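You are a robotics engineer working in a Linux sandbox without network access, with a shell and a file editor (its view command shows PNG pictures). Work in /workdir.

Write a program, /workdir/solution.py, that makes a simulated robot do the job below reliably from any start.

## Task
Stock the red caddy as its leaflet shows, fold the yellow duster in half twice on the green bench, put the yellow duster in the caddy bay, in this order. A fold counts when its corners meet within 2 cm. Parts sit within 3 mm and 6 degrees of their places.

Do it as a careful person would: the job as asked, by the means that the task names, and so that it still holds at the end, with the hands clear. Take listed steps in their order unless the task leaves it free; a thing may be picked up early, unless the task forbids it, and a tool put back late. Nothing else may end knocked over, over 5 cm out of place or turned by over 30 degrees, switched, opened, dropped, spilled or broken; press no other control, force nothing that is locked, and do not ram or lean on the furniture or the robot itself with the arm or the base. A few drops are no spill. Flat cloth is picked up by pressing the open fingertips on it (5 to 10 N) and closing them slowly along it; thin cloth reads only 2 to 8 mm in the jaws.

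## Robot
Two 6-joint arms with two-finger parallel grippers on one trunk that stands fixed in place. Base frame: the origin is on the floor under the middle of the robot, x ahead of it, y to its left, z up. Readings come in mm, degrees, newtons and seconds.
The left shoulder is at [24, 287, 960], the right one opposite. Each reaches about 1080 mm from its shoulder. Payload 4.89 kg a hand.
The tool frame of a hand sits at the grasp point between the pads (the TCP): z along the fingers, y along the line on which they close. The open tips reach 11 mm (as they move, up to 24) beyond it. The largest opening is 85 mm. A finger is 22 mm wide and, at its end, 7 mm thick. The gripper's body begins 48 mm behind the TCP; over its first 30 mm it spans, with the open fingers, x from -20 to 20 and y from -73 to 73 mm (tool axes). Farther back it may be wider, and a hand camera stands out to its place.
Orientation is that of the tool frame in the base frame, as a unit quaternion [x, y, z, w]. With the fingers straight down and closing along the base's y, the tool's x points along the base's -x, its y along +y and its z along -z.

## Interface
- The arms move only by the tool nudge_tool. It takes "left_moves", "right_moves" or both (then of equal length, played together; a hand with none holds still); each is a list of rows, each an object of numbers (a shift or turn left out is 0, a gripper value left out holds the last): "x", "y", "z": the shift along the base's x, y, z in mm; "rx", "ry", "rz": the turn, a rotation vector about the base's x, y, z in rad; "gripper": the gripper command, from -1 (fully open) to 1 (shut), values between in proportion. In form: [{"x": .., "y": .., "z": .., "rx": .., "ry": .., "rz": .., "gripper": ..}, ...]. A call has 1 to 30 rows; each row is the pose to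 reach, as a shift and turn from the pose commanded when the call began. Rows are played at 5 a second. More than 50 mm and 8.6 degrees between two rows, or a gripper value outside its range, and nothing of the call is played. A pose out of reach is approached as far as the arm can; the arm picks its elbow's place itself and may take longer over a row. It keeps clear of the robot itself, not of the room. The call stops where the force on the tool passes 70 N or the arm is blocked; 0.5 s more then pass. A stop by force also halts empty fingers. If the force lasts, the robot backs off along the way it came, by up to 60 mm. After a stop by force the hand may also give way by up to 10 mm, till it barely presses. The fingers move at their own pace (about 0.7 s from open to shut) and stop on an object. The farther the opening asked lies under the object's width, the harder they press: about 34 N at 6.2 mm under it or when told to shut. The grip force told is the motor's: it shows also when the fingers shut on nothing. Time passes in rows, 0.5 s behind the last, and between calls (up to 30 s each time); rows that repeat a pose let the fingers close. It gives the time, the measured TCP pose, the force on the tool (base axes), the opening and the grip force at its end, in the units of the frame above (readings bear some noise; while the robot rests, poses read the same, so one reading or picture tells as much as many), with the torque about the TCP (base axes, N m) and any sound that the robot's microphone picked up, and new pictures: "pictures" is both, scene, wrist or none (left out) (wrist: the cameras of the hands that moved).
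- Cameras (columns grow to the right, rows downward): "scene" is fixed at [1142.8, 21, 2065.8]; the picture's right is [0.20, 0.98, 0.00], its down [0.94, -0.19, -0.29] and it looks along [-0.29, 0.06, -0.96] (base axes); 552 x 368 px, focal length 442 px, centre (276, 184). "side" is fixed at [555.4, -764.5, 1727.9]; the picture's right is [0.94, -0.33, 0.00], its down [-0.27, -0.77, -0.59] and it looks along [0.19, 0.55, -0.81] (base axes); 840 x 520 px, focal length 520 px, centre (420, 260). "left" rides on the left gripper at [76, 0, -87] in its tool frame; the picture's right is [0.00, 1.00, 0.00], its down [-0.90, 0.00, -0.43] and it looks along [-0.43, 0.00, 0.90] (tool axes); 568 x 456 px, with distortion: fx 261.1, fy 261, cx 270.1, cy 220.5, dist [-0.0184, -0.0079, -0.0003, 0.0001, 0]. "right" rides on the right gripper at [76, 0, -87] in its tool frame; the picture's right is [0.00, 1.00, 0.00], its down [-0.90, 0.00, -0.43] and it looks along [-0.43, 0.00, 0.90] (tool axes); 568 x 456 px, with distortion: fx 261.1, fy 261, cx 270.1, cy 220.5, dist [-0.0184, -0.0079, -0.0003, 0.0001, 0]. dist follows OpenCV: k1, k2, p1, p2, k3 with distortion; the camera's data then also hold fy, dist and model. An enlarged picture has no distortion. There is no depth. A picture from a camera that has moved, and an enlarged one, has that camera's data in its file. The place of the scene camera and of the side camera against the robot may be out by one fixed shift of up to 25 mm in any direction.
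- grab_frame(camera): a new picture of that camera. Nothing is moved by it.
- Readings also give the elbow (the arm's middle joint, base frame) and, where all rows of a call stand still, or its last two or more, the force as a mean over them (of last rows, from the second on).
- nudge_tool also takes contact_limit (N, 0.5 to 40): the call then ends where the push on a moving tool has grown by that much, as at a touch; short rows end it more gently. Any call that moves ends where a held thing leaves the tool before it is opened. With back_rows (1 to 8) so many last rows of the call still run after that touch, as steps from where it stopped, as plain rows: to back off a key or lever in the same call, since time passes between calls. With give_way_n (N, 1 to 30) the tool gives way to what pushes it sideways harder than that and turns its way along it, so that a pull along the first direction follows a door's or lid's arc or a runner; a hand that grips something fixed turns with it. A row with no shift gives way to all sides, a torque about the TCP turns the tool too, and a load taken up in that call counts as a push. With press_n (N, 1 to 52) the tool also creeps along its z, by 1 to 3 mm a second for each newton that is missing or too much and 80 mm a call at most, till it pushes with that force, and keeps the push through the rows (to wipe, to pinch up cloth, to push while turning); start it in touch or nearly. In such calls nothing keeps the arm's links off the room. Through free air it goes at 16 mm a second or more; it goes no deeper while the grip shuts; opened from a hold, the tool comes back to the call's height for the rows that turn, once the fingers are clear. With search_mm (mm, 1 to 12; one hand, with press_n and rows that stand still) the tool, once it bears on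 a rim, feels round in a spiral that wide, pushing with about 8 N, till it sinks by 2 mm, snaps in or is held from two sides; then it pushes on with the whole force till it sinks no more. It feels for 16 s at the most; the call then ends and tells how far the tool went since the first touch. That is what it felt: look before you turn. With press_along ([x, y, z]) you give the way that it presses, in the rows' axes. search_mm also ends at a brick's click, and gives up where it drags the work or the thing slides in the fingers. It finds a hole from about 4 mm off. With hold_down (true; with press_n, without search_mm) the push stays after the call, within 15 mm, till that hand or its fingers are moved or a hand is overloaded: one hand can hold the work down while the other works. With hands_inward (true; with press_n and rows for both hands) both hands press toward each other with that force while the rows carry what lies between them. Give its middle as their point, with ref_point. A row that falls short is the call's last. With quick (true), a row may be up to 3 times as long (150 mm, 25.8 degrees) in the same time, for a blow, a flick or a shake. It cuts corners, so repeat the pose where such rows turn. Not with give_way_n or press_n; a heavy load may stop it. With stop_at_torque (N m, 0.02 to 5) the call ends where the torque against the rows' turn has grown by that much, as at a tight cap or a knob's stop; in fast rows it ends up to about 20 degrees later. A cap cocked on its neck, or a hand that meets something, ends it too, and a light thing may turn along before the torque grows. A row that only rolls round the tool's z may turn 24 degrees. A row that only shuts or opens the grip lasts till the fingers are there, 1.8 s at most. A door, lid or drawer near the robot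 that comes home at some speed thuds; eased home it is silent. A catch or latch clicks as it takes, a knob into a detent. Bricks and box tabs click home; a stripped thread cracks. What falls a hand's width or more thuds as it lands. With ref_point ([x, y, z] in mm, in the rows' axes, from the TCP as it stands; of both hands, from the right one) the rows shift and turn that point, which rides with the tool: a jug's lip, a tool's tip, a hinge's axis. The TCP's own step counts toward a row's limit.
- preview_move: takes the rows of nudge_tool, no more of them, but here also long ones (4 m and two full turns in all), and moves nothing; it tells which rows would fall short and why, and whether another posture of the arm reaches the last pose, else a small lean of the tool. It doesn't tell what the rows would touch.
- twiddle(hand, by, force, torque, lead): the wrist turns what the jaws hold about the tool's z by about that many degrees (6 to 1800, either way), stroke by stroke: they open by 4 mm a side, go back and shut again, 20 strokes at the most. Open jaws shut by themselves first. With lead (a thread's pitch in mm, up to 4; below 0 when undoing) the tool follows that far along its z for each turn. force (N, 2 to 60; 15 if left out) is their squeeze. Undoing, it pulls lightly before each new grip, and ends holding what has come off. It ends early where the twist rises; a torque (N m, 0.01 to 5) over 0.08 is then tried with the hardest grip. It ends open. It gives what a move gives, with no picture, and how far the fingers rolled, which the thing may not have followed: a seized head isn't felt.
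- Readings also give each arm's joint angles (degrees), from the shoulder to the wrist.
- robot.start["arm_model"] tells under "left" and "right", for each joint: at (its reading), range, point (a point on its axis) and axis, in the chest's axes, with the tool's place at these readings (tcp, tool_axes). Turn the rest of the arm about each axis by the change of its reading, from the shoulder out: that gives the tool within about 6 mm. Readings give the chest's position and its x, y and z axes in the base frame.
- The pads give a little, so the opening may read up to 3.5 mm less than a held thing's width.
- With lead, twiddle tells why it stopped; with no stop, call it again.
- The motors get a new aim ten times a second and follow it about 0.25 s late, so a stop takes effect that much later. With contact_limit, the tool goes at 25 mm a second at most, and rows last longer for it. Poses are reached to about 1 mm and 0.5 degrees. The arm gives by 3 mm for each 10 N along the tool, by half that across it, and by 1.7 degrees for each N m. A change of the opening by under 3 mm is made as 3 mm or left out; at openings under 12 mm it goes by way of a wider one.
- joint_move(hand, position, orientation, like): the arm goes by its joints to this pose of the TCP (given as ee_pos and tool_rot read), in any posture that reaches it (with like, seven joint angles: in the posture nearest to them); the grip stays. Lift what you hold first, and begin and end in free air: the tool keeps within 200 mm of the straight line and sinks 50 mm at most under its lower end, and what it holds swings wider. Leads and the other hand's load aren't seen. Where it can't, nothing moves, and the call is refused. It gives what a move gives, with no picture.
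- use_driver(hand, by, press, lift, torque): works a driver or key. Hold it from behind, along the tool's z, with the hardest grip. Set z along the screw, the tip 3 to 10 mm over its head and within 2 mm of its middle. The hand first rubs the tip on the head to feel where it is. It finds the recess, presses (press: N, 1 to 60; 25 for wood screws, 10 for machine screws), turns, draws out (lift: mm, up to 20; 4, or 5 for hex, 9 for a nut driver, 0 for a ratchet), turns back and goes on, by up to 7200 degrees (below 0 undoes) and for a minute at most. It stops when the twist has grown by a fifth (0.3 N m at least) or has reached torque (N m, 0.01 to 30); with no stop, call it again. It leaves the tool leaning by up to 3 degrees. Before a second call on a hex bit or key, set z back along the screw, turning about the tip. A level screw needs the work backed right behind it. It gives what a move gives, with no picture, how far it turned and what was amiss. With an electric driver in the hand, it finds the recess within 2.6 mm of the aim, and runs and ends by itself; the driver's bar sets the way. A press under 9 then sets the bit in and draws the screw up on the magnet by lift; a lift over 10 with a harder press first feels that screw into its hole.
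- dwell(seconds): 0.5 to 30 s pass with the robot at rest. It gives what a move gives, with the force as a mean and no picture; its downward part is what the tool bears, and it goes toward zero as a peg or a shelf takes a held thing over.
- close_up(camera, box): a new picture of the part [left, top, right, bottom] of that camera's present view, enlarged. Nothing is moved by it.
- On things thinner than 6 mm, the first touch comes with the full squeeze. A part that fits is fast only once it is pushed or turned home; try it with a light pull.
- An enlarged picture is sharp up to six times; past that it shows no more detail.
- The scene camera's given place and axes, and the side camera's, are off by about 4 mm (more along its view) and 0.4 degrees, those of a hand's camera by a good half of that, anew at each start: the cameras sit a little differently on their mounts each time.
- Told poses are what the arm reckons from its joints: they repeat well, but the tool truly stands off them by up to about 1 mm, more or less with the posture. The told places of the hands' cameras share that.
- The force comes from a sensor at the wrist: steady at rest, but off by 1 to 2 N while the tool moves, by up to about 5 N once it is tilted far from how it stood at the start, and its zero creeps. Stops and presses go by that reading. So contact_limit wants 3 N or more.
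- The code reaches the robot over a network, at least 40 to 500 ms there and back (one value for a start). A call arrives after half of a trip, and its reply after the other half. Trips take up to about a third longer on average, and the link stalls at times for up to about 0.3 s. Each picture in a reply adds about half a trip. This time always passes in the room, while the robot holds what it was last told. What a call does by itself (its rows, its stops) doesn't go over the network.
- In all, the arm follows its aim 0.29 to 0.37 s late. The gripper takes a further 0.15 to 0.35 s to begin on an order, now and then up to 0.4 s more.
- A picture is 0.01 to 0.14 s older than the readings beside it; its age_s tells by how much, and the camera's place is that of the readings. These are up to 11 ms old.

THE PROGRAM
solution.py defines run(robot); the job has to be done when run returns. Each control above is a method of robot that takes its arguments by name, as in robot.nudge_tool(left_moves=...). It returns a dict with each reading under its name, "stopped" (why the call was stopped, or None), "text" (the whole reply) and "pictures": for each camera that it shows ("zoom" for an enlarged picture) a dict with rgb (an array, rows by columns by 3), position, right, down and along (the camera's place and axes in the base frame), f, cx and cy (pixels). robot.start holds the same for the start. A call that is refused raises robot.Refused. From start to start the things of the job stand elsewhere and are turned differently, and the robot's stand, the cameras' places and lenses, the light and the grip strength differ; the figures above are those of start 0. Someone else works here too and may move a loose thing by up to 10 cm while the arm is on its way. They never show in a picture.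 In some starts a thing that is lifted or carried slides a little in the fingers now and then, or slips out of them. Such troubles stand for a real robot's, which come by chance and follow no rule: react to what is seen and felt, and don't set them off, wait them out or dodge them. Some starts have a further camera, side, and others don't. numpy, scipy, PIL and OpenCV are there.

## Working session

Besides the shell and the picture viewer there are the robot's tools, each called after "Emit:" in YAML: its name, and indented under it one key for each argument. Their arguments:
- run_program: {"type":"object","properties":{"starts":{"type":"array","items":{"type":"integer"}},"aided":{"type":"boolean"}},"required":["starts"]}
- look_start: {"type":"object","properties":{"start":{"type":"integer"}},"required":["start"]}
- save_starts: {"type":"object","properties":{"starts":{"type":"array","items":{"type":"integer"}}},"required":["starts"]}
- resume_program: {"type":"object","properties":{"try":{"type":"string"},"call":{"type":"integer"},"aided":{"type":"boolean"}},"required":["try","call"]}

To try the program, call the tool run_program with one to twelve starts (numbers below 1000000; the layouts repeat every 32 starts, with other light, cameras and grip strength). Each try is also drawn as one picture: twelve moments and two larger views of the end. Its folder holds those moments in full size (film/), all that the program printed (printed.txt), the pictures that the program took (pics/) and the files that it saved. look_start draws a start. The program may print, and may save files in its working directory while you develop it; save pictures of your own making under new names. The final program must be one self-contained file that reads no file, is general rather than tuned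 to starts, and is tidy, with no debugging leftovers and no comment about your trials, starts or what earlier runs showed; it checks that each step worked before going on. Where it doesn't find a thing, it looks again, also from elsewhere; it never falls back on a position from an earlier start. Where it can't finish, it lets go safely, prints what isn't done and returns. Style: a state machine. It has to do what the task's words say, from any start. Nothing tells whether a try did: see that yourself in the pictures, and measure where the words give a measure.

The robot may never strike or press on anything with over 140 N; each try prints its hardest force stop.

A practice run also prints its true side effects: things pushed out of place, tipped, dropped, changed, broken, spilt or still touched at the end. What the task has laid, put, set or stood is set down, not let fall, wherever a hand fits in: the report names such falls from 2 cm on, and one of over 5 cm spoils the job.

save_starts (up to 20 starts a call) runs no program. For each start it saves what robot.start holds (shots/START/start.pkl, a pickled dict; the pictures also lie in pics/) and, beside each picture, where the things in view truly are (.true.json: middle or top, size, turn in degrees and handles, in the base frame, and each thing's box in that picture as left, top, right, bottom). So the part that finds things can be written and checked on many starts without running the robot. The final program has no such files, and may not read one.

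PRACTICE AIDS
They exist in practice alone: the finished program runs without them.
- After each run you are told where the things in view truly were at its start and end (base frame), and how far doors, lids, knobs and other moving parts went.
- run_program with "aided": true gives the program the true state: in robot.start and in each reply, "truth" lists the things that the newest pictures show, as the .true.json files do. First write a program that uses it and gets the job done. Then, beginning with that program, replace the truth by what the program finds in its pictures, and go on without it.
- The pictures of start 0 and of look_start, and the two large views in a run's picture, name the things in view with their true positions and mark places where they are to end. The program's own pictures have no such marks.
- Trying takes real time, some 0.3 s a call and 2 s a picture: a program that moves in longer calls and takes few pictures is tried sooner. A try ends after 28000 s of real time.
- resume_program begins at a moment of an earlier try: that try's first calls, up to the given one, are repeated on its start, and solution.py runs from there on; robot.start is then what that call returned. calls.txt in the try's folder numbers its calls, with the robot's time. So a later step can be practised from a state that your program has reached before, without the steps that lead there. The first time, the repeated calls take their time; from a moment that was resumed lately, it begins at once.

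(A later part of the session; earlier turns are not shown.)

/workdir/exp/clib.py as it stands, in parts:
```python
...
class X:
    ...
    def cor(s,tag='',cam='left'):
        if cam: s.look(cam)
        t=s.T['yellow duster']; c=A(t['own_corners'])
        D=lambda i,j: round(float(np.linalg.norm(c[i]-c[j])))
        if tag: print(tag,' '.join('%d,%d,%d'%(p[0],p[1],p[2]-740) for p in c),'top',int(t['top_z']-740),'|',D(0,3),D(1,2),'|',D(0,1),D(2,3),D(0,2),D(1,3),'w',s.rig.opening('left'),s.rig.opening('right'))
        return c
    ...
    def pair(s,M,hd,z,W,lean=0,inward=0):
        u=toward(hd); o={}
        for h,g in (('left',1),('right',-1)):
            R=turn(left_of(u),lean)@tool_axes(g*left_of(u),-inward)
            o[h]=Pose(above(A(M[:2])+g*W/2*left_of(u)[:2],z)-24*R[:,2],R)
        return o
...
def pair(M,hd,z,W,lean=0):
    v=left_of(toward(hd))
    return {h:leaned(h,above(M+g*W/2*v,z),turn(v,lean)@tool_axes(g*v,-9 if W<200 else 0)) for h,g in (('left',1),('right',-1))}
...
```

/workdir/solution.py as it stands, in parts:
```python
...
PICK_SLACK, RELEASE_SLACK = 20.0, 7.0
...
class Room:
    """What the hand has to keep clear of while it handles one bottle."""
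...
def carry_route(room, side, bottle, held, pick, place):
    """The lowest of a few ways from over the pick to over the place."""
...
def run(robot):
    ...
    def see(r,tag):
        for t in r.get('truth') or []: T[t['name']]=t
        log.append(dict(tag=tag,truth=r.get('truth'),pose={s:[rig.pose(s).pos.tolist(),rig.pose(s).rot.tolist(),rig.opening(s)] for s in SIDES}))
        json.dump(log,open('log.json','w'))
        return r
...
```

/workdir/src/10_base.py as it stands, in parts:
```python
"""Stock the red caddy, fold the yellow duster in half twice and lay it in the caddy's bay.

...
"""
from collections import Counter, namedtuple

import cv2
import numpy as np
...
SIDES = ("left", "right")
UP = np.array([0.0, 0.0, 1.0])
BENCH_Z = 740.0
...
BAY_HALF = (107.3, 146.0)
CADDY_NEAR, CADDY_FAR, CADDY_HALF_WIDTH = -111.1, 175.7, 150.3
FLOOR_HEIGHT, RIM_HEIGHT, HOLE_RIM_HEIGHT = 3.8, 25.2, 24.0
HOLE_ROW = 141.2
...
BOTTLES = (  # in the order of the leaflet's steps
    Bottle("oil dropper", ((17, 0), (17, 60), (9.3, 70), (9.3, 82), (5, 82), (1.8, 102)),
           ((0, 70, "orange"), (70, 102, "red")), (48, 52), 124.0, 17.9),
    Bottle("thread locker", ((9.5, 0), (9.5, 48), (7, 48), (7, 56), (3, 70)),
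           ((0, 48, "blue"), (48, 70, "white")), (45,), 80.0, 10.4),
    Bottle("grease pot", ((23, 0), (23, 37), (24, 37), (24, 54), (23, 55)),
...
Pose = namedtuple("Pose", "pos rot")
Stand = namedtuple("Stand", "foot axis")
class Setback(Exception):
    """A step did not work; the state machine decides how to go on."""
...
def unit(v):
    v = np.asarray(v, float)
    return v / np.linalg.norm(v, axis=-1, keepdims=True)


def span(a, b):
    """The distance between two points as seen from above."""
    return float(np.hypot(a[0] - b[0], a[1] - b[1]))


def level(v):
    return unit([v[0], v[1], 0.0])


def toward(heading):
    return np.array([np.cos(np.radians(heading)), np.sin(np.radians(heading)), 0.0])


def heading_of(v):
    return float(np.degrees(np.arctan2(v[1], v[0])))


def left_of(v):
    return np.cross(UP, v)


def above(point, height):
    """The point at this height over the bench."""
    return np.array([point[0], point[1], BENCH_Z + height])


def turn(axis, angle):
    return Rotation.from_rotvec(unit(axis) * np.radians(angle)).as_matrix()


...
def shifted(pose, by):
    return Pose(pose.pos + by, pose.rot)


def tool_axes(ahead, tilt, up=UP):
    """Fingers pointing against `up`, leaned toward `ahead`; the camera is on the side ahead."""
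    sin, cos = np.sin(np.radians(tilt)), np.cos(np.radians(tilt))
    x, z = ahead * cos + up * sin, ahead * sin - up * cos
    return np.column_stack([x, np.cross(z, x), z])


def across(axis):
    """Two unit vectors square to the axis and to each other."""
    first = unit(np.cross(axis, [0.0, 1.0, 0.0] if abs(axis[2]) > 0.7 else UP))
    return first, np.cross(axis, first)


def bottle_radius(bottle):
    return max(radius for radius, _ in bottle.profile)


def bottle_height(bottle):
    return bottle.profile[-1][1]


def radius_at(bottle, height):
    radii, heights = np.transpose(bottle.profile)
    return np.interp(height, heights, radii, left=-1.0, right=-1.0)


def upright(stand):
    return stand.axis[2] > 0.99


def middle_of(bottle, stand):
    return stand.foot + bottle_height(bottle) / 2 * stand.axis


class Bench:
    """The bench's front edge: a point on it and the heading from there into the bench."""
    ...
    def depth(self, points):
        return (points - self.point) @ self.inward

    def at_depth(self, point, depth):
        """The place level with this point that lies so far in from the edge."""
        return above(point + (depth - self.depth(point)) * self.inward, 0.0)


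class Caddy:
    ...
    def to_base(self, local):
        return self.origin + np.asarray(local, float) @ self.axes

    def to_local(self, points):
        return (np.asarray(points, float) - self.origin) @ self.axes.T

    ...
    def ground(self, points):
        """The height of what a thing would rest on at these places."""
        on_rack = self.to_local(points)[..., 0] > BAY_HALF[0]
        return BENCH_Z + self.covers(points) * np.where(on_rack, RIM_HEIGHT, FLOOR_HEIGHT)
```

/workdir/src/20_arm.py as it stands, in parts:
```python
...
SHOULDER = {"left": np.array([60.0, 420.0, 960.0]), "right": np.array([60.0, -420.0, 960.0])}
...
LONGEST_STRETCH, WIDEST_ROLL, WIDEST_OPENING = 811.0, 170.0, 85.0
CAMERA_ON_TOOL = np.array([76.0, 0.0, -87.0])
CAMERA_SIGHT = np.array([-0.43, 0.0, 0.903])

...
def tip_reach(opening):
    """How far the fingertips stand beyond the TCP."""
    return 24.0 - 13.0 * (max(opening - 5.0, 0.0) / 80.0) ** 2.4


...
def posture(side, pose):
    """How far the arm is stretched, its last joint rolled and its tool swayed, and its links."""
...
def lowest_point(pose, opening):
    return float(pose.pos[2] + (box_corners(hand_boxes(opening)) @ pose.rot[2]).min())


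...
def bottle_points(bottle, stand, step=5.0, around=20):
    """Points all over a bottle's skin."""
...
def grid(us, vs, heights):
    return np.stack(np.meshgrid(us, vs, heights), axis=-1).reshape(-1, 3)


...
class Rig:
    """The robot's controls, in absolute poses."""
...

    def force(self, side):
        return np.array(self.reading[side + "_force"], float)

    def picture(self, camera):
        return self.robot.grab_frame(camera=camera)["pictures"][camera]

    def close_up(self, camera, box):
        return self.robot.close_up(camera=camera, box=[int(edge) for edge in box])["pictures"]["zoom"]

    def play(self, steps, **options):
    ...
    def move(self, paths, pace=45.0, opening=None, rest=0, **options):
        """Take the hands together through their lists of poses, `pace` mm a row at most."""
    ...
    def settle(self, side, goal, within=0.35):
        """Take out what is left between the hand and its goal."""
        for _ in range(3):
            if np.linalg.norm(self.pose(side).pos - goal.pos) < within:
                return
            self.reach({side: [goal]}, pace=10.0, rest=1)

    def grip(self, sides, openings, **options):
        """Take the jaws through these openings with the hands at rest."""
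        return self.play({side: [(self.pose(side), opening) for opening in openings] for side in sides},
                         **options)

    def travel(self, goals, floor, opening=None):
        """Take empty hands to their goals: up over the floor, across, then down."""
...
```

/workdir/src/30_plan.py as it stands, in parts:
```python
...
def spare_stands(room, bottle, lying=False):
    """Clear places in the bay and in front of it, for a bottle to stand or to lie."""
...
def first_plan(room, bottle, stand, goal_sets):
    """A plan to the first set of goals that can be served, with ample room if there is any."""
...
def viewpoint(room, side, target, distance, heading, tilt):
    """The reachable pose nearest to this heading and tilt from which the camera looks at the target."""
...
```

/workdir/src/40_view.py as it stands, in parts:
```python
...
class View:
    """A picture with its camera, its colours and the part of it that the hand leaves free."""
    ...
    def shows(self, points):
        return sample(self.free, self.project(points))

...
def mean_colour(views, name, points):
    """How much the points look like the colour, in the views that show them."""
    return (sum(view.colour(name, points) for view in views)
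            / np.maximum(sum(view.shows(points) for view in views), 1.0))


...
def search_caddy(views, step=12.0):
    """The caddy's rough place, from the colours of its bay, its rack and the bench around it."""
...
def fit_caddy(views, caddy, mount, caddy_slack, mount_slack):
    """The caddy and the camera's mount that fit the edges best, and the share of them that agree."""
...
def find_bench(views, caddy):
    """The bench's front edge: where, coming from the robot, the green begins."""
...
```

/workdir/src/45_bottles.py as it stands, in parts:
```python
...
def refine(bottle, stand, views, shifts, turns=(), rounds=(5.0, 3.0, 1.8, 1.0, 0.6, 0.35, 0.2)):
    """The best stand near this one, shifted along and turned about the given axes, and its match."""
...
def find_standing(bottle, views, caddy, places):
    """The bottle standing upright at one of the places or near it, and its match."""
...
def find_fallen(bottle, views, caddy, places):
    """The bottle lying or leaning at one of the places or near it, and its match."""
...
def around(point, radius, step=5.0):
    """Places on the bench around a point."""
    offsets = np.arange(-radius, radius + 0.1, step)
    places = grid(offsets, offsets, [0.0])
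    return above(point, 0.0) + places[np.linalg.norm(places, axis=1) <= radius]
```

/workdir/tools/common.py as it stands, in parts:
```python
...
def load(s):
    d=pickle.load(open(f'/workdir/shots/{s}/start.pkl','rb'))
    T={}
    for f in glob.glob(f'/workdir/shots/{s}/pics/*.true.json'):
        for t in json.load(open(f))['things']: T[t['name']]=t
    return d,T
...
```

View /tmp/a.png

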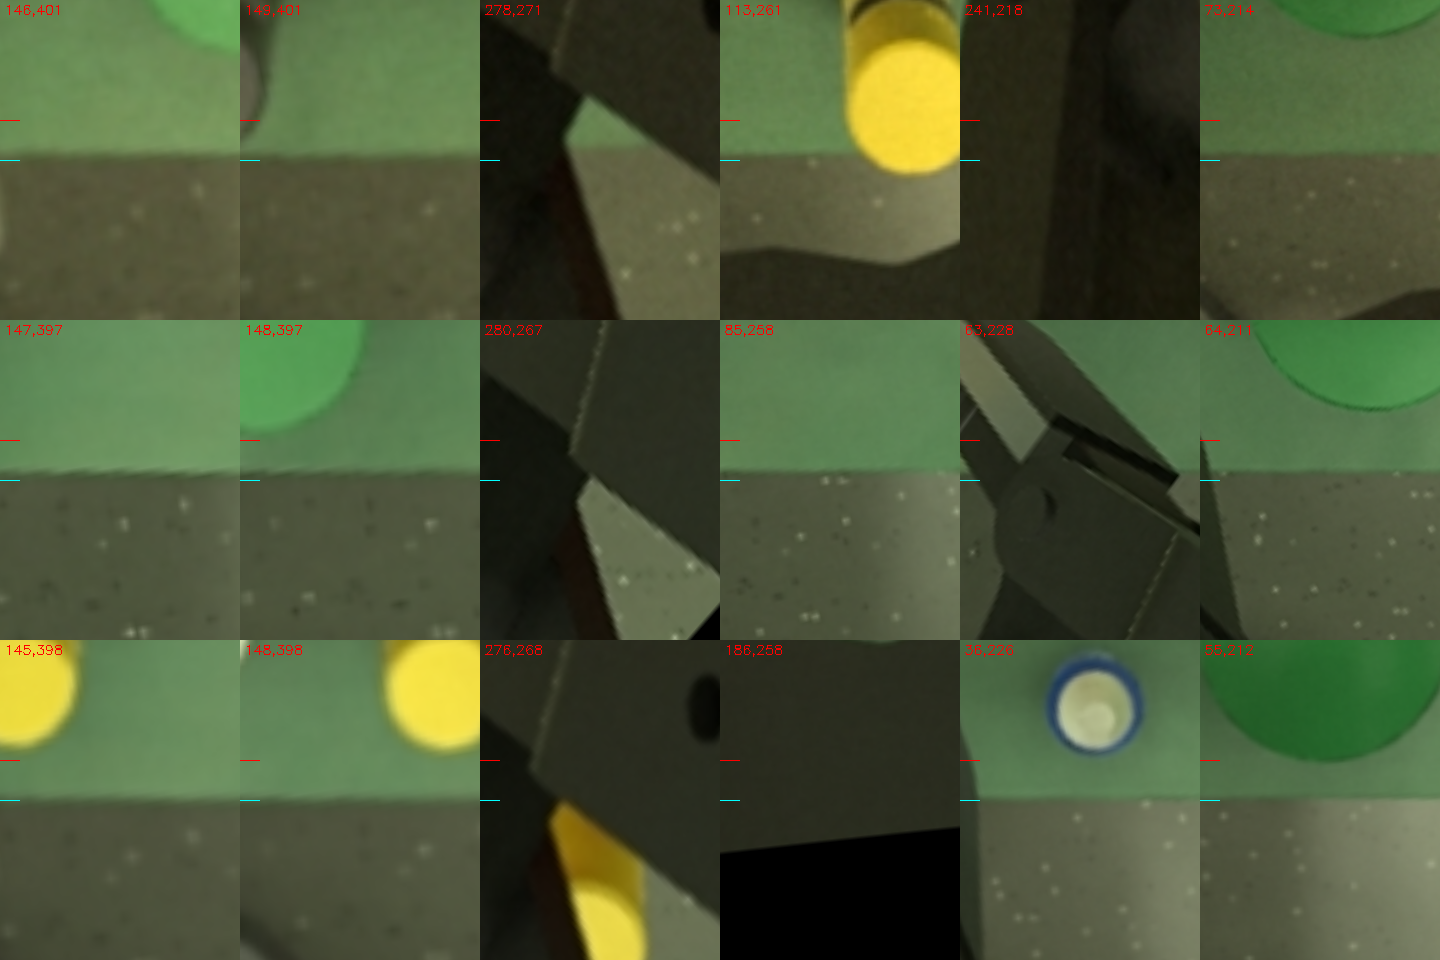

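```bash
cd /workdir && cat tools/bot.py | head -50; cat runs/029_start0/calls.txt | head -12; python3 - <<'E'
import pickle
d=pickle.load(open('/workdir/shots/0/start.pkl','rb')); print(list(d))
E
grep -h "slid\|faces\|twisted" runs/02[1-8]*/printed.txt | head -20
```

```text
from cal import *
D=collections.defaultdict(list)
for r in dataset('029'): D[r[0]].append(r[1:])
cal=pickle.load(open('/tmp/cal.pkl','rb'))
foot=lambda T,b:np.array(T[b.name]['centre'])-UP*bottle_height(b)/2
for s in D:
    c=Caddy(*cal[s][0]); m=cal[s][1]; V=[mkview(f,tag,P,m) for tag,f,T,P in D[s][:3]]; T=D[s][2][2]; t0=time.time(); o=[]
    pl=around(c.origin,420); pl=pl[(pl[:,0]>T['green bench']['top'][0]-360)&(c.to_local(pl)[:,0]<200)]
    for b in BOTTLES:
        st,q=find_standing(b,V,c,pl); o.append('%4.1f %.2f'%(span(st.foot,foot(T,b)),q))
        far=pl[np.linalg.norm(pl-foot(T,b),axis=1)>50]; o[-1]+='(%.2f)'%find_standing(b,V,c,far)[1]
    print(s,' | '.join(o),round(time.time()-t0,1))
1 3.1 s nudge_tool
2 7.3 s nudge_tool
3 7.5 s grab_frame
4 13.7 s nudge_tool
5 13.9 s grab_frame
6 16.8 s nudge_tool
7 16.9 s grab_frame
8 20.3 s nudge_tool
9 20.5 s grab_frame
10 22.5 s nudge_tool
11 23.7 s nudge_tool
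12 24.8 s nudge_tool
['stopped', 'text', 'clock', 'left_ee_pos', 'left_tool_rot', 'left_force', 'left_wrist_torque', 'left_grip_width', 'left_grip_force', 'left_joint angles', 'left_elbow', 'right_ee_pos', 'right_tool_rot', 'right_force', 'right_wrist_torque', 'right_grip_width', 'right_grip_force', 'right_joint angles', 'right_elbow', 'chest position', 'chest axes', 'pictures', 'arm_model']
slid 879,189,3 587,202,4 584,211,2 880,202,1 top 15 | 13 10 | 292 296 296 293 w 0.0 0.0
faces 879,189,3 586,205,7 584,211,6 880,202,1 top 15 | 13 6 | 293 296 296 294 w 5.9 5.2
slid 616,211,2 617,208,7 607,211,5 601,208,1 top 12 | 15 11 | 6 8 9 17 w 0.0 0.0
faces 612,211,2 614,208,7 604,211,6 597,208,1 top 15 | 15 10 | 6 9 9 18 w 1.5 6.3
slid 869,216,3 580,195,2 576,201,0 871,228,1 top 21 | 12 7 | 290 296 293 293 w 0.0 0.0
faces 869,216,3 580,197,10 578,201,10 871,228,1 top 20 | 12 4 | 290 294 291 293 w 6.8 5.1
slid 593,215,-12 582,217,9 577,220,8 568,198,-31 top 19 | 36 6 | 24 46 26 46 w 0.0 0.0
faces 596,217,1 580,218,16 576,220,17 596,197,-13 top 17 | 24 5 | 22 43 26 39 w 6.8 8.4
slid 876,211,3 583,198,3 582,206,2 878,214,1 top 10 | 4 8 | 293 296 294 295 w 0.0 0.0
faces 876,211,3 582,202,8 583,206,7 878,214,1 top 10 | 4 4 | 294 295 293 296 w 5.9 6.5
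slid 587,214,1 586,218,5 580,217,5 574,207,1 top 17 | 15 6 | 6 12 9 17 w 0.0 0.0
faces 587,214,5 583,218,11 580,217,12 575,207,12 top 17 | 16 3 | 8 11 10 14 w 7.2 6.5
    c,E=slide(x,N,hd,wid,V)
  File "solution.py", line 601, in slide
faces 876,211,3 582,202,8 583,206,7 878,214,1 top 10 | 4 4 | 294 295 293 296 w 6.5 5.9
slid 719,208,3 721,204,7 716,209,9 721,208,1 top 14 | 3 7 | 6 9 7 7 w 0.0 0.0
faces 719,207,3 719,203,7 713,209,9 721,206,1 top 20 | 3 9 | 6 12 9 7 w 10.4 12.4
faces 876,211,3 582,202,8 583,206,6 878,214,1 top 9 | 4 5 | 294 295 293 296 w 6.8 5.9
slid 583,217,-5 583,215,6 579,217,5 569,210,-11 top 20 | 17 5 | 11 20 11 23 w 0.0 0.0
faces 582,217,8 582,214,13 579,214,13 574,208,16 top 20 | 14 3 | 6 8 7 10 w 6.5 7.2
```

```bash
cd /workdir && cat > src/50_cloth.py <<'E'


# ---------------------------------------------------------------- seeing and holding the duster

DUSTER_SIZE, FOLDED_SIZE = 296.0, 146.0
CLOTH_HEIGHT = 3.0

# A hem held by both hands: its middle on the bench, the heading square to it, the fingertips'
# height, and their lean (below zero they point along the heading).
Hem = namedtuple("Hem", "middle heading height lean")


def yellow_outline(views, centre, radius, step, height=CLOTH_HEIGHT):
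    """The outline of the largest yellow patch around a place, and which of its points are in view."""
    offsets = np.arange(-radius, radius + 0.1, step)
    points = grid(centre[0] + offsets, centre[1] + offsets, [BENCH_Z + height]).reshape(len(offsets), -1, 3)
    patch = cv2.morphologyEx(np.uint8(mean_colour(views, "yellow", points) > 0.4), cv2.MORPH_OPEN, np.ones((2, 2)))
    outlines = cv2.findContours(patch, cv2.RETR_EXTERNAL, cv2.CHAIN_APPROX_NONE)[0]
    if not outlines:
        return np.zeros((0, 3)), np.zeros(0, bool)
    columns, rows = max(outlines, key=cv2.contourArea)[:, 0].T
    shown = ndimage.minimum_filter(sum(view.shows(points) for view in views), 7, mode="constant") > 0.9
    return points[rows, columns], shown[rows, columns]


def outermost(outline_points, direction):
    reach = outline_points @ direction
    return above(outline_points[reach > reach.max() - 1.0].mean(axis=0), 0.0)


def find_corner(view, guess, direction, radius):
    """The duster's corner near the guess that points in this direction, or None."""
    points, shown = yellow_outline([view], guess, radius, 1.0)
    if len(points) < 100 or not shown[(points @ direction).argmax()]:
        return None
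    return outermost(points, direction)


class Sheet:
    """The duster as seen from above: its corners, its sides and how often it looks folded."""

    def __init__(self, outline_points):
        self.outline = outline_points
        flat = np.float32(outline_points[:, :2])
        ahead = toward((cv2.minAreaRect(flat)[2] + 45) % 90 - 45)
        left = left_of(ahead)
        self.corners = np.array([outermost(outline_points, unit(a * ahead + b * left))
                                 for a, b in ((-1, 1), (-1, -1), (1, -1), (1, 1))])
        self.near_left, self.near_right, self.far_right, self.far_left = self.corners
        self.middle = self.corners.mean(axis=0)
        lengthwise = (self.far_left + self.far_right - self.near_left - self.near_right) / 2
        crosswise = (self.far_left + self.near_left - self.far_right - self.near_right) / 2
        self.length, self.width = np.linalg.norm(lengthwise), np.linalg.norm(crosswise)
        self.heading = heading_of(lengthwise - left_of(crosswise))
        self.area = cv2.contourArea(flat)

    def folds(self):
        """0, 1 or 2 by its size; None if it lies in no such shape."""
        sides = (self.length, self.width)
        whole = sum(abs(side - DUSTER_SIZE) < 35 for side in sides)
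        halved = sum(abs(side - FOLDED_SIZE) < 25 for side in sides)
        return halved if whole + halved == 2 and abs(self.area / (self.length * self.width) - 1) < 0.2 else None


def tips_at(tip, rot, opening=0.0):
    return Pose(tip - tip_reach(opening) * rot[:, 2], rot)


def leaned(side, tip, rot, axis=None):
    """The fingertips at this place, the hand leaned about the axis as far as the arm's reach asks."""
    outward = left_of(level(tip - SHOULDER[side]))
    axis = outward if axis is None else axis * np.sign(axis @ outward)
    for lean in range(0, 46, 2):
        pose = tips_at(tip, turn(axis, -lean) @ rot)
        if posture(side, pose).stretch < 800:
            break
    return pose


def holding(hem, width):
    """Both hands on the ends of a hem, their cameras outward; close together, the wrists lean apart."""
    left = left_of(toward(hem.heading))
    return {side: leaned(side, above(hem.middle + sign * width / 2 * left, hem.height),
                         turn(left, hem.lean) @ tool_axes(sign * left, -9.0 if width < 200 else 0.0))
            for side, sign in zip(SIDES, (1, -1))}


def hem_paths(hems, width, steps=1):
    """The two hands' paths through these places of a hem."""
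    places = hems[:1] + [Hem(*(a + (b - a) * (k + 1) / steps for a, b in zip(first, second)))
                         for first, second in zip(hems, hems[1:]) for k in range(steps)]
    return {side: [holding(hem, width)[side] for hem in places] for side in SIDES}
E
cat > src/60_place.py <<'E'


# ---------------------------------------------------------------- what the robot knows of its place

PARKED = {"left": Pose(np.array([480.0, 520.0, 1050.0]), tool_axes(toward(180), 0)),
          "right": Pose(np.array([440.0, -560.0, 1050.0]), tool_axes(toward(180), 0))}
SAFE_Z = BENCH_Z + 135


class Workplace:
    """The robot at its bench, and where the things were last seen."""

    def __init__(self, robot):
        self.rig = Rig(robot)
        self.fixed_cameras = [camera for camera in robot.start["pictures"] if camera not in SIDES]
        self.mounts = {side: np.zeros(6) for side in SIDES}
        self.caddy = self.bench = None
        self.stands = {}

    def room(self, without=None):
        return Room(self.caddy, self.bench,
                    {bottle: stand for bottle, stand in self.stands.items() if bottle != without})

    def park(self, sides=SIDES):
        goals = {side: PARKED[side] for side in sides
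                 if np.linalg.norm(self.rig.pose(side).pos - PARKED[side].pos) > 20}
        if goals:
            self.rig.travel(goals, SAFE_Z)

    def go_alone(self, side, pose, opening=WIDEST_OPENING):
        """Take one empty hand somewhere, with the other one out of its way."""
        self.park([other for other in SIDES if other != side])
        self.rig.travel({side: pose}, SAFE_Z, opening)

    def rise(self, sides, height):
        """Lift the hands straight up until their fingertips are this high over the bench."""
        poses = {side: self.rig.pose(side) for side in sides}
        lifts = {side: max(BENCH_Z + height - lowest_point(pose, 0.0), 0.0) for side, pose in poses.items()}
        return self.rig.move({side: [shifted(pose, lifts[side] * UP)] for side, pose in poses.items()}, pace=25.0)

    def look(self, side):
        return View(self.rig.picture(side), self.rig.pose(side), self.rig.opening(side), self.mounts[side])

    def look_from(self, side, target, distance, heading, tilt):
        self.go_alone(side, viewpoint(self.room(), side, target, distance, heading, tilt))
        return self.look(side)

    def overview(self):
        """The fixed cameras' views, with the arms drawn back."""
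        self.park()
        return [View(self.rig.picture(camera)) for camera in self.fixed_cameras]
E
cat > src/70_stock.py <<'E'


# ---------------------------------------------------------------- the states that stock the caddy

# Views of the caddy and what stands around it: the target in its axes, distance, heading and tilt.
SURVEY_VIEWS = (((-58, -89, 0), 406, -80, 25), ((-82, 89, 0), 406, 100, 25),
                ((94, 34, 0), 274, 45, 25), ((-70, 0, 0), 330, 180, 25))
LEFT_HAND_VIEWS = (((40, -20, 0), 330, -80, 25), ((60, 60, 0), 300, -20, 25))
SEEN, SURE = 0.2, 0.3
MOST_GRASPS = 8


def offset_between(bottle, a, b):
    """How far either end of the bottle lies from one stand to the other."""
    top = bottle_height(bottle) * (a.axis - b.axis)
    return max(np.linalg.norm(a.foot - b.foot), np.linalg.norm(a.foot - b.foot + top))


def carried_along(pose, old, new):
    """The pose that is to the new stand what this one is to the old."""
    spin = Rotation.from_rotvec(np.cross(old.axis, new.axis)).as_matrix()
    return Pose(new.foot + spin @ (pose.pos - old.foot), spin @ pose.rot)


class Stocking:
    """Takes the bottles to their holes, one after the other."""

    def __init__(self, place):
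        self.place, self.rig = place, place.rig
        self.seated, self.grasps, self.searches = set(), Counter(), Counter()
        self.bottle = self.plan = self.held = self.last_place = None

    # ---- helpers

    def survey_views(self, side, layout):
        caddy = self.place.caddy
        return [self.place.look_from(side, caddy.to_base(target), distance, caddy.place[2] + heading, tilt)
                for target, distance, heading, tilt in layout]

    def free_places(self, bottle, centre, radius):
        """The places around the centre that are on the bench and not taken by another bottle."""
        places = around(centre, radius)
        places = places[(self.place.bench.depth(places) > 0)
                        & (self.place.caddy.to_local(places)[:, 0] < CADDY_FAR + 40)]
        for other, stand in self.place.stands.items():
            if other != bottle:
                places = places[np.linalg.norm((places - stand.foot)[:, :2], axis=1) > bottle_radius(other) + 5]
        return places

    def sight(self, bottle, views, centre, radius, fallen=False):
        """The bottle's stand around the centre as these views show it, or None."""
        places = self.free_places(bottle, centre, radius)
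        if not len(places):
            return None
        found = [find_standing(bottle, views, self.place.caddy, places)]
        if fallen:
            stand, score = find_fallen(bottle, views, self.place.caddy, places)
            found.append((stand, 0.9 * score * (not upright(stand))))
        stand, score = max(found, key=lambda pair: pair[1])
        return stand if score > SEEN else None

    def follow(self, bottle, view):
        """The bottle's stand in a close view: where it was last, or where it was moved to."""
        last = self.place.stands[bottle]
        freedom = (np.eye(3)[:2], ()) if upright(last) else (np.eye(3), across(last.axis))
        stand, score = refine(bottle, last, [view], *freedom)
        if score > SURE:
            return stand
        return self.sight(bottle, [view], middle_of(bottle, last), 120.0, not upright(last))

    def in_seat(self, bottle, views):
        seat = Stand(self.place.caddy.seat(bottle), UP)
        stand, score = refine(bottle, seat, views, np.eye(3)[:2])
        return score > SEEN and span(stand.foot, seat.foot) < 5

    def holds(self):
        """Whether the jaws are still shut on the bottle's body."""
        width = 2 * radius_at(self.bottle, self.plan.grasp.height)
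        return abs(self.rig.opening(self.plan.side) - width) < 4 and self.rig.squeezes(self.plan.side)

    def make_plan(self):
        bottle, stand = self.bottle, self.place.stands[self.bottle]
        room = self.place.room(without=bottle)
        spare = [goal for goal in spare_stands(room, bottle) if not upright(stand) or span(goal.foot, stand.foot) > 40]
        if upright(stand):
            goal_sets = [[Stand(self.place.caddy.seat(bottle), UP)], spare]
        else:
            goal_sets = [spare, spare_stands(room, bottle, lying=True)]
        plan = first_plan(room, bottle, stand, goal_sets)
        if plan is None:
            raise Setback(f"no hand can take the {bottle.name} where it is")
        return plan

    # ---- states

    def find_caddy(self):
        place = self.place
        caddy = search_caddy(place.overview())
        for y in (-150.0, -400.0, 100.0):
            if caddy is None:
                place.go_alone("right", Pose(np.array([680.0, y, 1100.0]), tool_axes(toward(0), 25)))
                caddy = search_caddy([place.look("right")])
        if caddy is None:
            raise Setback("the caddy is not to be seen")
        place.caddy, place.bench = caddy, Bench(caddy.to_base([-300, 0, 0]), caddy.place[2])
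        return State.SURVEY

    def survey(self):
        place = self.place
        views = self.survey_views("right", SURVEY_VIEWS)
        caddy, mount, share = fit_caddy(views, search_caddy(views) or place.caddy, np.zeros(6), 20.0, 2.5)
        bench = find_bench(views, caddy)
        if share < 0.7 or bench is None:
            raise Setback("the caddy and the bench's edge do not show clearly")
        place.caddy, place.bench, place.mounts["right"] = caddy, bench, mount
        for bottle in sorted(BOTTLES, key=lambda bottle: -bottle_radius(bottle)):
            stand = self.sight(bottle, views, caddy.origin, 450.0)
            if stand:
                place.stands[bottle] = stand
        _, mount, share = fit_caddy(self.survey_views("left", LEFT_HAND_VIEWS), caddy, np.zeros(6), 0.5, 2.5)
        if share > 0.6:
            place.mounts["left"] = mount
        return State.CHOOSE_BOTTLE

    def choose_bottle(self):
        waiting = [bottle for bottle in BOTTLES if bottle not in self.seated
                   and self.grasps[bottle] < MOST_GRASPS and self.searches[bottle] < MOST_GRASPS]
        if not waiting:
            return State.INSPECT_RACK
        self.bottle = waiting[0]
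        return State.HOVER if self.bottle in self.place.stands else State.SEARCH_BENCH

    def hover(self):
        """Come over the bottle, until it is seen to rest where the plan has it."""
        place, bottle = self.place, self.bottle
        self.grasps[bottle] += 1
        for _ in range(5):
            stand = place.stands[bottle]
            self.last_place = middle_of(bottle, stand)
            self.plan = plan = self.make_plan()
            lift = bottle_points(bottle, stand)[:, 2].max() + 40 - plan.pick.pos[2]
            place.go_alone(plan.side, shifted(plan.pick, lift * UP), 2 * bottle_radius(bottle) + plan.grasp.slack)
            seen = self.follow(bottle, place.look(plan.side))
            if seen is None:
                return State.SEARCH_NEARBY
            place.stands[bottle] = seen
            if offset_between(bottle, seen, stand) < 4:
                self.plan = plan._replace(pick=carried_along(plan.pick, stand, seen))
                return State.GRASP
        raise Setback(f"the {bottle.name} does not stay in its place")

    def grasp(self):
        place, bottle, plan = self.place, self.bottle, self.plan
        stand, width = place.stands[bottle], 2 * bottle_radius(bottle)
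        self.rig.reach({plan.side: [plan.pick]}, pace=20.0, contact_limit=6)
        seen = self.follow(bottle, place.look(plan.side))
        if seen is None or offset_between(bottle, seen, stand) > 5:
            raise Setback(f"the {bottle.name} is not between the fingers")
        self.rig.settle(plan.side, carried_along(plan.pick, stand, seen))
        self.rig.grip([plan.side], [width + 8, width + 2, width - 3, 0, 0, 0])
        if not self.holds():
            raise Setback(f"the jaws did not shut on the {bottle.name}")
        hand = self.rig.pose(plan.side)
        self.held = Stand((seen.foot - hand.pos) @ hand.rot, seen.axis @ hand.rot)
        return State.CARRY

    def carry(self):
        plan = self.plan
        route = carry_route(self.place.room(without=self.bottle), plan.side, self.bottle, self.held,
                            self.rig.pose(plan.side), plan.place)
        self.rig.reach({plan.side: route}, pace=25.0, rest=1)
        self.rig.settle(plan.side, route[-1])
        if not self.holds():
            raise Setback(f"the {self.bottle.name} has slipped")
        return State.LOWER

    def lower(self):
        """Let the bottle down until it touches; on the rim of its hole, feel for the way in."""
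        plan, rig = self.plan, self.rig
        bottom = shifted(plan.place, -4 * UP)

        def is_down():
            return self.holds() and rig.pose(plan.side).pos[2] < plan.place.pos[2] + 12

        rig.move({plan.side: [bottom]}, pace=4.0, contact_limit=6)
        if self.holds() and not is_down():
            rig.grip([plan.side], [None] * 3, press_n=8, press_along=[0, 0, -1], search_mm=4)
        if not is_down():
            raise Setback(f"the {self.bottle.name} did not go down to its place")
        return State.RELEASE

    def release(self):
        place, bottle, plan = self.place, self.bottle, self.plan
        self.rig.grip([plan.side], [2 * bottle_radius(bottle) + RELEASE_SLACK] * 3)
        place.rise([plan.side], bottle_height(bottle) + 25)
        place.stands[bottle], self.last_place = plan.goal, middle_of(bottle, plan.goal)
        if span(plan.goal.foot, place.caddy.seat(bottle)) > 1:
            return State.CHOOSE_BOTTLE
        if not self.in_seat(bottle, [place.look(plan.side)]):
            return State.SEARCH_NEARBY
        self.seated.add(bottle)
        return State.CHOOSE_BOTTLE

    def let_go(self):
        """Set down on a clear spot what the jaws still hold, open them and draw the hand up."""
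        place, bottle, side = self.place, self.bottle, self.plan.side
        hand = self.rig.pose(side)
        if self.rig.squeezes(side) and self.rig.opening(side) > 3:
            spots = [stand.foot for stand in spare_stands(place.room(without=bottle), bottle)]
            spot = min(spots, key=lambda spot: span(spot, hand.pos), default=hand.pos)
            lifted = shifted(hand, 20 * UP)
            over = Pose(above(spot, lifted.pos[2] - BENCH_Z), hand.rot)
            if not self.rig.move({side: [lifted, over]}, pace=15.0):
                drop = lowest_point(over, 0.0) - BENCH_Z - FLOOR_HEIGHT - 2
                self.rig.move({side: [shifted(over, -drop * UP)]}, pace=4.0, contact_limit=5)
        self.last_place = self.rig.pose(side).pos
        self.rig.grip([side], [2 * bottle_radius(bottle) + 12] * 4)
        place.rise([side], SAFE_Z - BENCH_Z)
        return State.SEARCH_NEARBY

    def search_nearby(self):
        """Look from three sides at the place where the bottle was last."""
        place, bottle, target = self.place, self.bottle, above(self.last_place, 20.0)
        self.searches[bottle] += 1
        side = "right" if target[1] < place.caddy.origin[1] + 300 else "left"
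        outward = heading_of(target - SHOULDER[side])
        views = [place.look_from(side, target, 280.0, outward + heading, 40) for heading in (-95, 0, 90)]
        if self.in_seat(bottle, views):
            place.stands[bottle] = Stand(place.caddy.seat(bottle), UP)
            self.seated.add(bottle)
            return State.CHOOSE_BOTTLE
        stand = self.sight(bottle, views, target, 150.0, fallen=True)
        if stand is None:
            return State.SEARCH_BENCH
        place.stands[bottle] = stand
        return State.CHOOSE_BOTTLE

    def search_bench(self):
        place, bottle = self.place, self.bottle
        self.searches[bottle] += 1
        place.stands.pop(bottle, None)
        views = self.survey_views("right", SURVEY_VIEWS)
        views.append(place.look_from("left", place.caddy.to_base([0, 380, 0]), 420.0, 100, 15))
        stand = self.sight(bottle, views, place.caddy.origin, 600.0, fallen=True)
        if stand is None:
            raise Setback(f"the {bottle.name} is not to be seen")
        self.last_place = middle_of(bottle, stand)
        return State.SEARCH_NEARBY

    def inspect_rack(self):
        views = self.survey_views("right", (((HOLE_ROW, 0, 40), 260, 0, 40),))
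        missing = [bottle for bottle in BOTTLES if bottle in self.seated and not self.in_seat(bottle, views)]
        if not missing:
            return State.FIND_DUSTER
        self.seated -= set(missing)
        self.bottle, self.last_place = missing[0], self.place.caddy.seat(missing[0])
        return State.SEARCH_NEARBY
E
cat > src/75_fold.py <<'E'


# ---------------------------------------------------------------- the states that fold and stow the duster

DOWN = [0.0, 0.0, -1.0]
PINCH_OPENING, PINCH_FORCE, SHOVE_FORCE = 42.0, 7.0, 8.0
PINCH_INSET = (16.0, 13.0)  # from the hem that is lifted, and from the side hems
WIDE_HOLD, NARROW_HOLD = 268.0, 114.0
LAYING_HEADING = -84.0
OVERHANG, TIP_CLEARANCE, FACE_LEAN = 24.0, 3.0, -60.0


class Folding:
    """Folds the duster sideways, then away from the robot, and lays it in the bay.

    Open, it is pinched up by two corners. Folded, it is pushed over the bench's edge
    and taken there by its faces, so that all layers are held.
    """

    def __init__(self, place):
        self.place, self.rig = place, place.rig
        self.sheet = self.last_place = None
        self.loose_corner = None  # the heading, from its middle, of the corner where the hems meet
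        self.folds, self.stowed = 0, False

    # ---- helpers

    def carry(self, hems, width, steps=1, **options):
        self.rig.reach(hem_paths(hems, width, steps), **options)

    def check_hold(self):
        for side in SIDES:
            if self.rig.opening(side) < 0.8:
                raise Setback(f"the {side} hand does not hold the duster")

    def corner(self, side, guess, direction, radius):
        found = find_corner(self.place.look(side), guess, unit(direction), radius)
        if found is None:
            raise Setback(f"the {side} hand's camera does not show the duster's corner")
        return found

    def look_at_sheet(self, target, distance, height=CLOTH_HEIGHT):
        """The duster as the left hand sees it from above; the hand follows until all of it shows."""
        for heading in (100, 100, 60, 140):
            view = self.place.look_from("left", target, distance, heading, 15)
            points, shown = yellow_outline([view], target, 420.0, 1.5, height)
            if len(points) < 150:
                return None
            if shown.all():
                return Sheet(points)
            target, distance = above(points.mean(axis=0), 0.0), max(distance, 420.0)
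        return None

    def shove(self, start, goal, angle):
        """Press the open left hand on the duster, turn it by the angle and take it to the goal."""
        rig, opening = self.rig, 80.0
        first = 180.0 - angle / 2

        def pressing(point, heading, height):
            return tips_at(above(point, height), tool_axes(toward(heading), 0), opening)

        self.place.go_alone("left", pressing(start, first, 60.0), opening)
        rig.reach({"left": [pressing(start, first, 18.0)]})
        rig.grip(["left"], [opening] * 7, press_n=SHOVE_FORCE)
        height = rig.pose("left").pos[2] - tip_reach(opening) - BENCH_Z
        if height > 12:
            raise Setback("the fingertips did not come down on the duster")
        path = [pressing(start, first + share * angle, height) for share in (0.5, 1.0)]
        rig.move({"left": path + [pressing(goal, first + angle, height)]}, pace=8.0, rest=1, press_n=SHOVE_FORCE)
        self.place.rise(["left"], 60.0)

    def take_by_faces(self):
        """Shut both hands on the hem that stands out over the edge; gives the place between them."""
        bench, rig = self.place.bench, self.rig
        hold = bench.at_depth((self.sheet.near_left + self.sheet.near_right) / 2, -TIP_CLEARANCE)

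        def hem(back, height, lean):
            return Hem(hold - back * bench.inward, bench.heading, height, lean)

        rig.travel(holding(hem(20, 100, -30), NARROW_HOLD), SAFE_Z, 56.0)
        self.carry([hem(25, 50, -35), hem(55, 45, FACE_LEAN), hem(55, 3, FACE_LEAN)], NARROW_HOLD)
        self.carry([hem(0, 3, FACE_LEAN)], NARROW_HOLD, pace=20.0, rest=1)
        rig.grip(SIDES, [45, 35, 25, 15, 5, 0, 0, 0])
        self.check_hold()
        return hold

    # ---- states

    def find_duster(self):
        place = self.place
        sheet = self.last_place is not None and self.look_at_sheet(self.last_place, 420.0 - 50 * self.folds)
        if not sheet:
            points, _ = yellow_outline(place.overview(), place.caddy.to_base([0, 300, 0]), 600.0, 4.0)
            targets = [points.mean(axis=0)] if len(points) > 60 else []
            for target in targets + list(place.caddy.to_base([[0, 400, 0], [0, 650, 0], [0, 150, 0]])):
                sheet = sheet or self.look_at_sheet(target, 420.0)
        if not sheet:
            raise Setback("the duster is not to be seen")
        self.sheet, self.last_place = sheet, sheet.middle
        if sheet.folds() is None:
            raise Setback("the duster does not lie flat and square")
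        self.folds = sheet.folds()
        return State.PINCH_CORNERS if self.folds == 0 else State.ALIGN

    def pinch_corners(self):
        sheet, rig = self.sheet, self.rig
        ahead = level(sheet.far_left + sheet.far_right - sheet.near_left - sheet.near_right)
        outward = {"left": left_of(ahead), "right": -left_of(ahead)}
        corners = {"left": sheet.near_left, "right": sheet.near_right}
        hems = {"left": level(sheet.far_left - sheet.near_left), "right": level(sheet.far_right - sheet.near_right)}

        def over(side, height):
            spot = corners[side] + PINCH_INSET[0] * hems[side] - PINCH_INSET[1] * outward[side]
            return leaned(side, above(spot, height), tool_axes(outward[side], 0), ahead)

        rig.travel({side: over(side, 70.0) for side in SIDES}, SAFE_Z, PINCH_OPENING)
        for side in SIDES:
            seen = find_corner(self.place.look(side), corners[side], unit(outward[side] - ahead), 45.0)
            if seen is None or span(seen, corners[side]) > 12:
                raise Setback("the duster has moved")
            corners[side] = seen
        rig.reach({side: [over(side, 40.0), over(side, 16.0)] for side in SIDES})
        rig.grip(SIDES, [PINCH_OPENING] * 7, press_n=PINCH_FORCE, press_along=DOWN)
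        rig.grip(SIDES, [*np.linspace(PINCH_OPENING, 0, 10), 0, 0], press_n=PINCH_FORCE, press_along=DOWN)
        self.check_hold()
        return State.FOLD_SIDEWAYS

    def fold_sideways(self):
        """Hang the duster up, lay half of it down toward the caddy and bring the held hem back."""
        place, rig, bench = self.place, self.rig, self.place.bench
        left, right = (rig.pose(side).pos + tip_reach(0) * rig.pose(side).rot[:, 2] for side in SIDES)
        start, heading = above((left + right) / 2, 0.0), heading_of(left_of(right - left))
        beside = max(place.caddy.to_base([0, CADDY_HALF_WIDTH, 0])[1] + 35, 80.0) + FOLDED_SIZE
        free = bench.at_depth(np.array([0.0, beside, BENCH_Z]), DUSTER_SIZE / 2 + 18)
        laying = bench.heading + LAYING_HEADING
        ends = [free + sign * DUSTER_SIZE / 2 * left_of(toward(laying)) for sign in (1, -1)]

        def hem(distance, height):
            return Hem(free + distance * toward(laying), laying, height, 0.0)

        self.carry([Hem(start, heading, 25.0, 0.0)], span(left, right), pace=12.0)
        self.carry([Hem(start, heading, 50.0, 0.0)], WIDE_HOLD, pace=12.0)
        self.check_hold()
        self.carry([Hem(start, heading, 50.0, 0.0), Hem(start + 60 * toward(heading), heading, 290.0, 0.0),
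                    hem(0, 290.0)], WIDE_HOLD, 4, pace=25.0, rest=4)
        self.check_hold()
        self.last_place = free + FOLDED_SIZE / 2 * toward(laying)
        self.carry([hem(0, 290.0), hem(15, 258.0), hem(152, 120.0)], WIDE_HOLD, 3, pace=15.0)
        for leg in (((125, 120.0), (88, 98.0), (52, 52.0)), ((34, 14.0),)):
            side_way = left_of(toward(laying))
            ends = [self.corner(side, end, sign * side_way - toward(laying), 80.0)
                    for side, end, sign in zip(SIDES, ends, (1, -1))]
            free, laying = (ends[0] + ends[1]) / 2, heading_of(left_of(ends[1] - ends[0]))
            self.check_hold()
            self.carry([hem(*place_on_leg) for place_on_leg in leg], WIDE_HOLD, pace=12.0)
        rig.grip(SIDES, [10, 20, 30, 40, 40])
        place.rise(SIDES, 80.0)
        self.folds, self.loose_corner = 1, None
        return State.FIND_DUSTER

    def align(self):
        """Turn and push the folded duster until the hem to be held stands out over the bench's edge."""
        sheet, bench = self.sheet, self.place.bench
        angle = (bench.heading - sheet.heading + 45) % 90 - 45
        if self.folds == 1:
            angle += 90 * (sheet.width > sheet.length)
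        elif self.loose_corner is not None:
            angle += 90 * round(((bench.heading + 135 - self.loose_corner - angle + 180) % 360 - 180) / 90)
        spin = turn(UP, angle)
        turned = (sheet.corners - sheet.middle) @ spin.T
        near_hem = turned[np.argsort(turned @ bench.inward)[:2]].mean(axis=0)
        if abs(angle) < 4 and abs(bench.depth(sheet.middle + near_hem) + OVERHANG) < 5:
            return State.FOLD_AWAY if self.folds == 1 else State.STOW
        spot = sheet.middle + near_hem @ spin + 78 * bench.inward @ spin
        self.shove(spot, bench.at_depth(spot, 78 - OVERHANG), angle)
        self.last_place = bench.at_depth(spot, np.linalg.norm(near_hem) - OVERHANG)
        if self.loose_corner is not None:
            self.loose_corner += angle
        return State.FIND_DUSTER

    def fold_away(self):
        """Take the near hem over to the far one."""
        sheet, bench, rig = self.sheet, self.place.bench, self.rig
        hold = self.take_by_faces()
        grip_depth = (hold - (sheet.near_left + sheet.near_right) / 2) @ bench.inward
        aside = ((sheet.near_left - hold) @ bench.left) * bench.left
        far_corner = sheet.far_left

        def hem(place, distance, height, lean):
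            return Hem(place + distance * bench.inward, bench.heading, height, lean)

        self.carry([hem(hold, 0, 3, FACE_LEAN), hem(hold, -10, 60, -45), hem(hold, -60, 110, -25),
                    hem(hold, -5, 150, -10)], NARROW_HOLD, 3, pace=15.0)
        for leg in (((-150, 145, -5), (-95, 115, 0), (-50, 62, 5)), ((5 - grip_depth, 20, 12),)):
            self.check_hold()
            far_corner = self.corner("left", far_corner, bench.inward + bench.left, 70.0)
            self.carry([hem(far_corner - aside, *place) for place in leg], NARROW_HOLD, pace=12.0)
        rig.grip(SIDES, [12, 20, 30, 30])
        self.carry([hem(far_corner - aside, 24 - grip_depth, 24, 10)], NARROW_HOLD, pace=8.0)
        self.place.rise(SIDES, 80.0)
        self.last_place = far_corner - aside - FOLDED_SIZE / 2 * bench.inward
        self.folds, self.loose_corner = 2, bench.heading + 45
        return State.FIND_DUSTER

    def stow(self):
        """Carry the duster to the bay, let its far hem touch the floor and lay it down backward."""
        place, bench, caddy = self.place, self.place.bench, self.place.caddy
        hold = self.take_by_faces()
        hanging = FOLDED_SIZE - OVERHANG + TIP_CLEARANCE

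        def in_bay(distance, height, lean=-40.0):
            return Hem(caddy.to_base([distance, 45, 0]), caddy.place[2], height, lean)

        self.carry([Hem(hold, bench.heading, 3.0, FACE_LEAN), Hem(hold, bench.heading, 60.0, -45.0),
                    Hem(hold + 40 * bench.inward, bench.heading, hanging + 70, -40.0),
                    in_bay(-30, hanging + 70), in_bay(58, hanging + 20)], NARROW_HOLD, 3, pace=20.0, rest=3)
        self.check_hold()
        self.carry([in_bay(58, hanging + 20), in_bay(40, hanging - 15), in_bay(-20, 55.0), in_bay(-45, 24.0)],
                   NARROW_HOLD, 3, pace=12.0)
        self.rig.grip(SIDES, [12, 20, 20])
        self.carry([in_bay(-72, 44.0)], NARROW_HOLD, pace=8.0)
        self.carry([in_bay(-72, 170.0, -20.0)], NARROW_HOLD)
        self.last_place = caddy.to_base([0, 45, 0])
        return State.INSPECT_BAY

    def inspect_bay(self):
        caddy = self.place.caddy
        sheet = self.look_at_sheet(self.last_place, 320.0, FLOOR_HEIGHT + CLOTH_HEIGHT)
        if not sheet or np.any(np.abs(caddy.to_local(sheet.outline)[:, :2]) > np.add(BAY_HALF, 4)):
            raise Setback("the duster is not in the bay")
        self.stowed, self.folds = True, sheet.folds()
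        return State.FINISH

    def drop_cloth(self):
        """Lower what the hands hold of the duster, open them and draw them up."""
        rig = self.rig
        if any(rig.squeezes(side) and rig.opening(side) > 0.8 for side in SIDES):
            drop = min(lowest_point(rig.pose(side), 40.0) - self.place.caddy.ground(rig.pose(side).pos)
                       for side in SIDES) - 25
            if drop > 0:
                rig.move({side: [shifted(rig.pose(side), -drop * UP)] for side in SIDES}, pace=20.0, contact_limit=6)
        rig.grip(SIDES, [20, 40, 40, 40])
        self.place.rise(SIDES, 80.0)
        return State.FIND_DUSTER
E
cat > src/65_states.py <<'E'


class State(Enum):
    FIND_CADDY = auto()
    SURVEY = auto()
    CHOOSE_BOTTLE = auto()
    HOVER = auto()
    GRASP = auto()
    CARRY = auto()
    LOWER = auto()
    RELEASE = auto()
    LET_GO = auto()
    SEARCH_NEARBY = auto()
    SEARCH_BENCH = auto()
    INSPECT_RACK = auto()
    FIND_DUSTER = auto()
    PINCH_CORNERS = auto()
    FOLD_SIDEWAYS = auto()
    ALIGN = auto()
    FOLD_AWAY = auto()
    STOW = auto()
    INSPECT_BAY = auto()
    DROP_CLOTH = auto()
    FINISH = auto()
E
cat > src/80_job.py <<'E'


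# ---------------------------------------------------------------- the state machine

# For each state: its action, the state that follows a setback, and how often it may be entered.
Step = namedtuple("Step", "action after_setback most_visits")


def steps_of(stocking, folding):
    return {
        State.FIND_CADDY: Step(stocking.find_caddy, State.FIND_CADDY, 4),
        State.SURVEY: Step(stocking.survey, State.FIND_CADDY, 4),
        State.CHOOSE_BOTTLE: Step(stocking.choose_bottle, State.FINISH, 120),
        State.HOVER: Step(stocking.hover, State.SEARCH_NEARBY, 60),
        State.GRASP: Step(stocking.grasp, State.LET_GO, 60),
        State.CARRY: Step(stocking.carry, State.LET_GO, 60),
        State.LOWER: Step(stocking.lower, State.LET_GO, 60),
        State.RELEASE: Step(stocking.release, State.LET_GO, 60),
        State.LET_GO: Step(stocking.let_go, State.SEARCH_NEARBY, 60),
        State.SEARCH_NEARBY: Step(stocking.search_nearby, State.SEARCH_BENCH, 60),
        State.SEARCH_BENCH: Step(stocking.search_bench, State.CHOOSE_BOTTLE, 20),
        State.INSPECT_RACK: Step(stocking.inspect_rack, State.INSPECT_RACK, 8),
        State.FIND_DUSTER: Step(folding.find_duster, State.FINISH, 40),
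        State.PINCH_CORNERS: Step(folding.pinch_corners, State.DROP_CLOTH, 10),
        State.FOLD_SIDEWAYS: Step(folding.fold_sideways, State.DROP_CLOTH, 6),
        State.ALIGN: Step(folding.align, State.DROP_CLOTH, 24),
        State.FOLD_AWAY: Step(folding.fold_away, State.DROP_CLOTH, 6),
        State.STOW: Step(folding.stow, State.DROP_CLOTH, 4),
        State.INSPECT_BAY: Step(folding.inspect_bay, State.FIND_DUSTER, 4),
        State.DROP_CLOTH: Step(folding.drop_cloth, State.FIND_DUSTER, 20),
    }


def left_undone(stocking, folding):
    undone = [f"the {bottle.name} is not in its hole" for bottle in BOTTLES if bottle not in stocking.seated]
    if folding.folds != 2:
        undone.append("the duster is not folded twice")
    if not folding.stowed:
        undone.append("the duster is not in the bay")
    return undone


def run(robot):
    place = Workplace(robot)
    stocking, folding = Stocking(place), Folding(place)
    steps, visits = steps_of(stocking, folding), Counter()
    state = State.FIND_CADDY
    while state is not State.FINISH and visits[state] < steps[state].most_visits:
        visits[state] += 1
        try:
            state = steps[state].action()
        except (Setback, robot.Refused) as setback:
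            print(f"{state.name}: {setback}")
            state = steps[state].after_setback
    try:
        place.park()
    except (Setback, robot.Refused) as setback:
        print(f"The hands could not be drawn back: {setback}")
    undone = left_undone(stocking, folding)
    print("Not done: " + "; ".join(undone) + "." if undone else "The job is done.")
E
python3 - <<'E'
import re
p='/workdir/src/10_base.py'; s=open(p).read()
s=s.replace("from collections import Counter, namedtuple\n","from collections import Counter, namedtuple\nfrom enum import Enum, auto\n"); open(p,'w').write(s)
p='/workdir/src/20_arm.py'; s=open(p).read()
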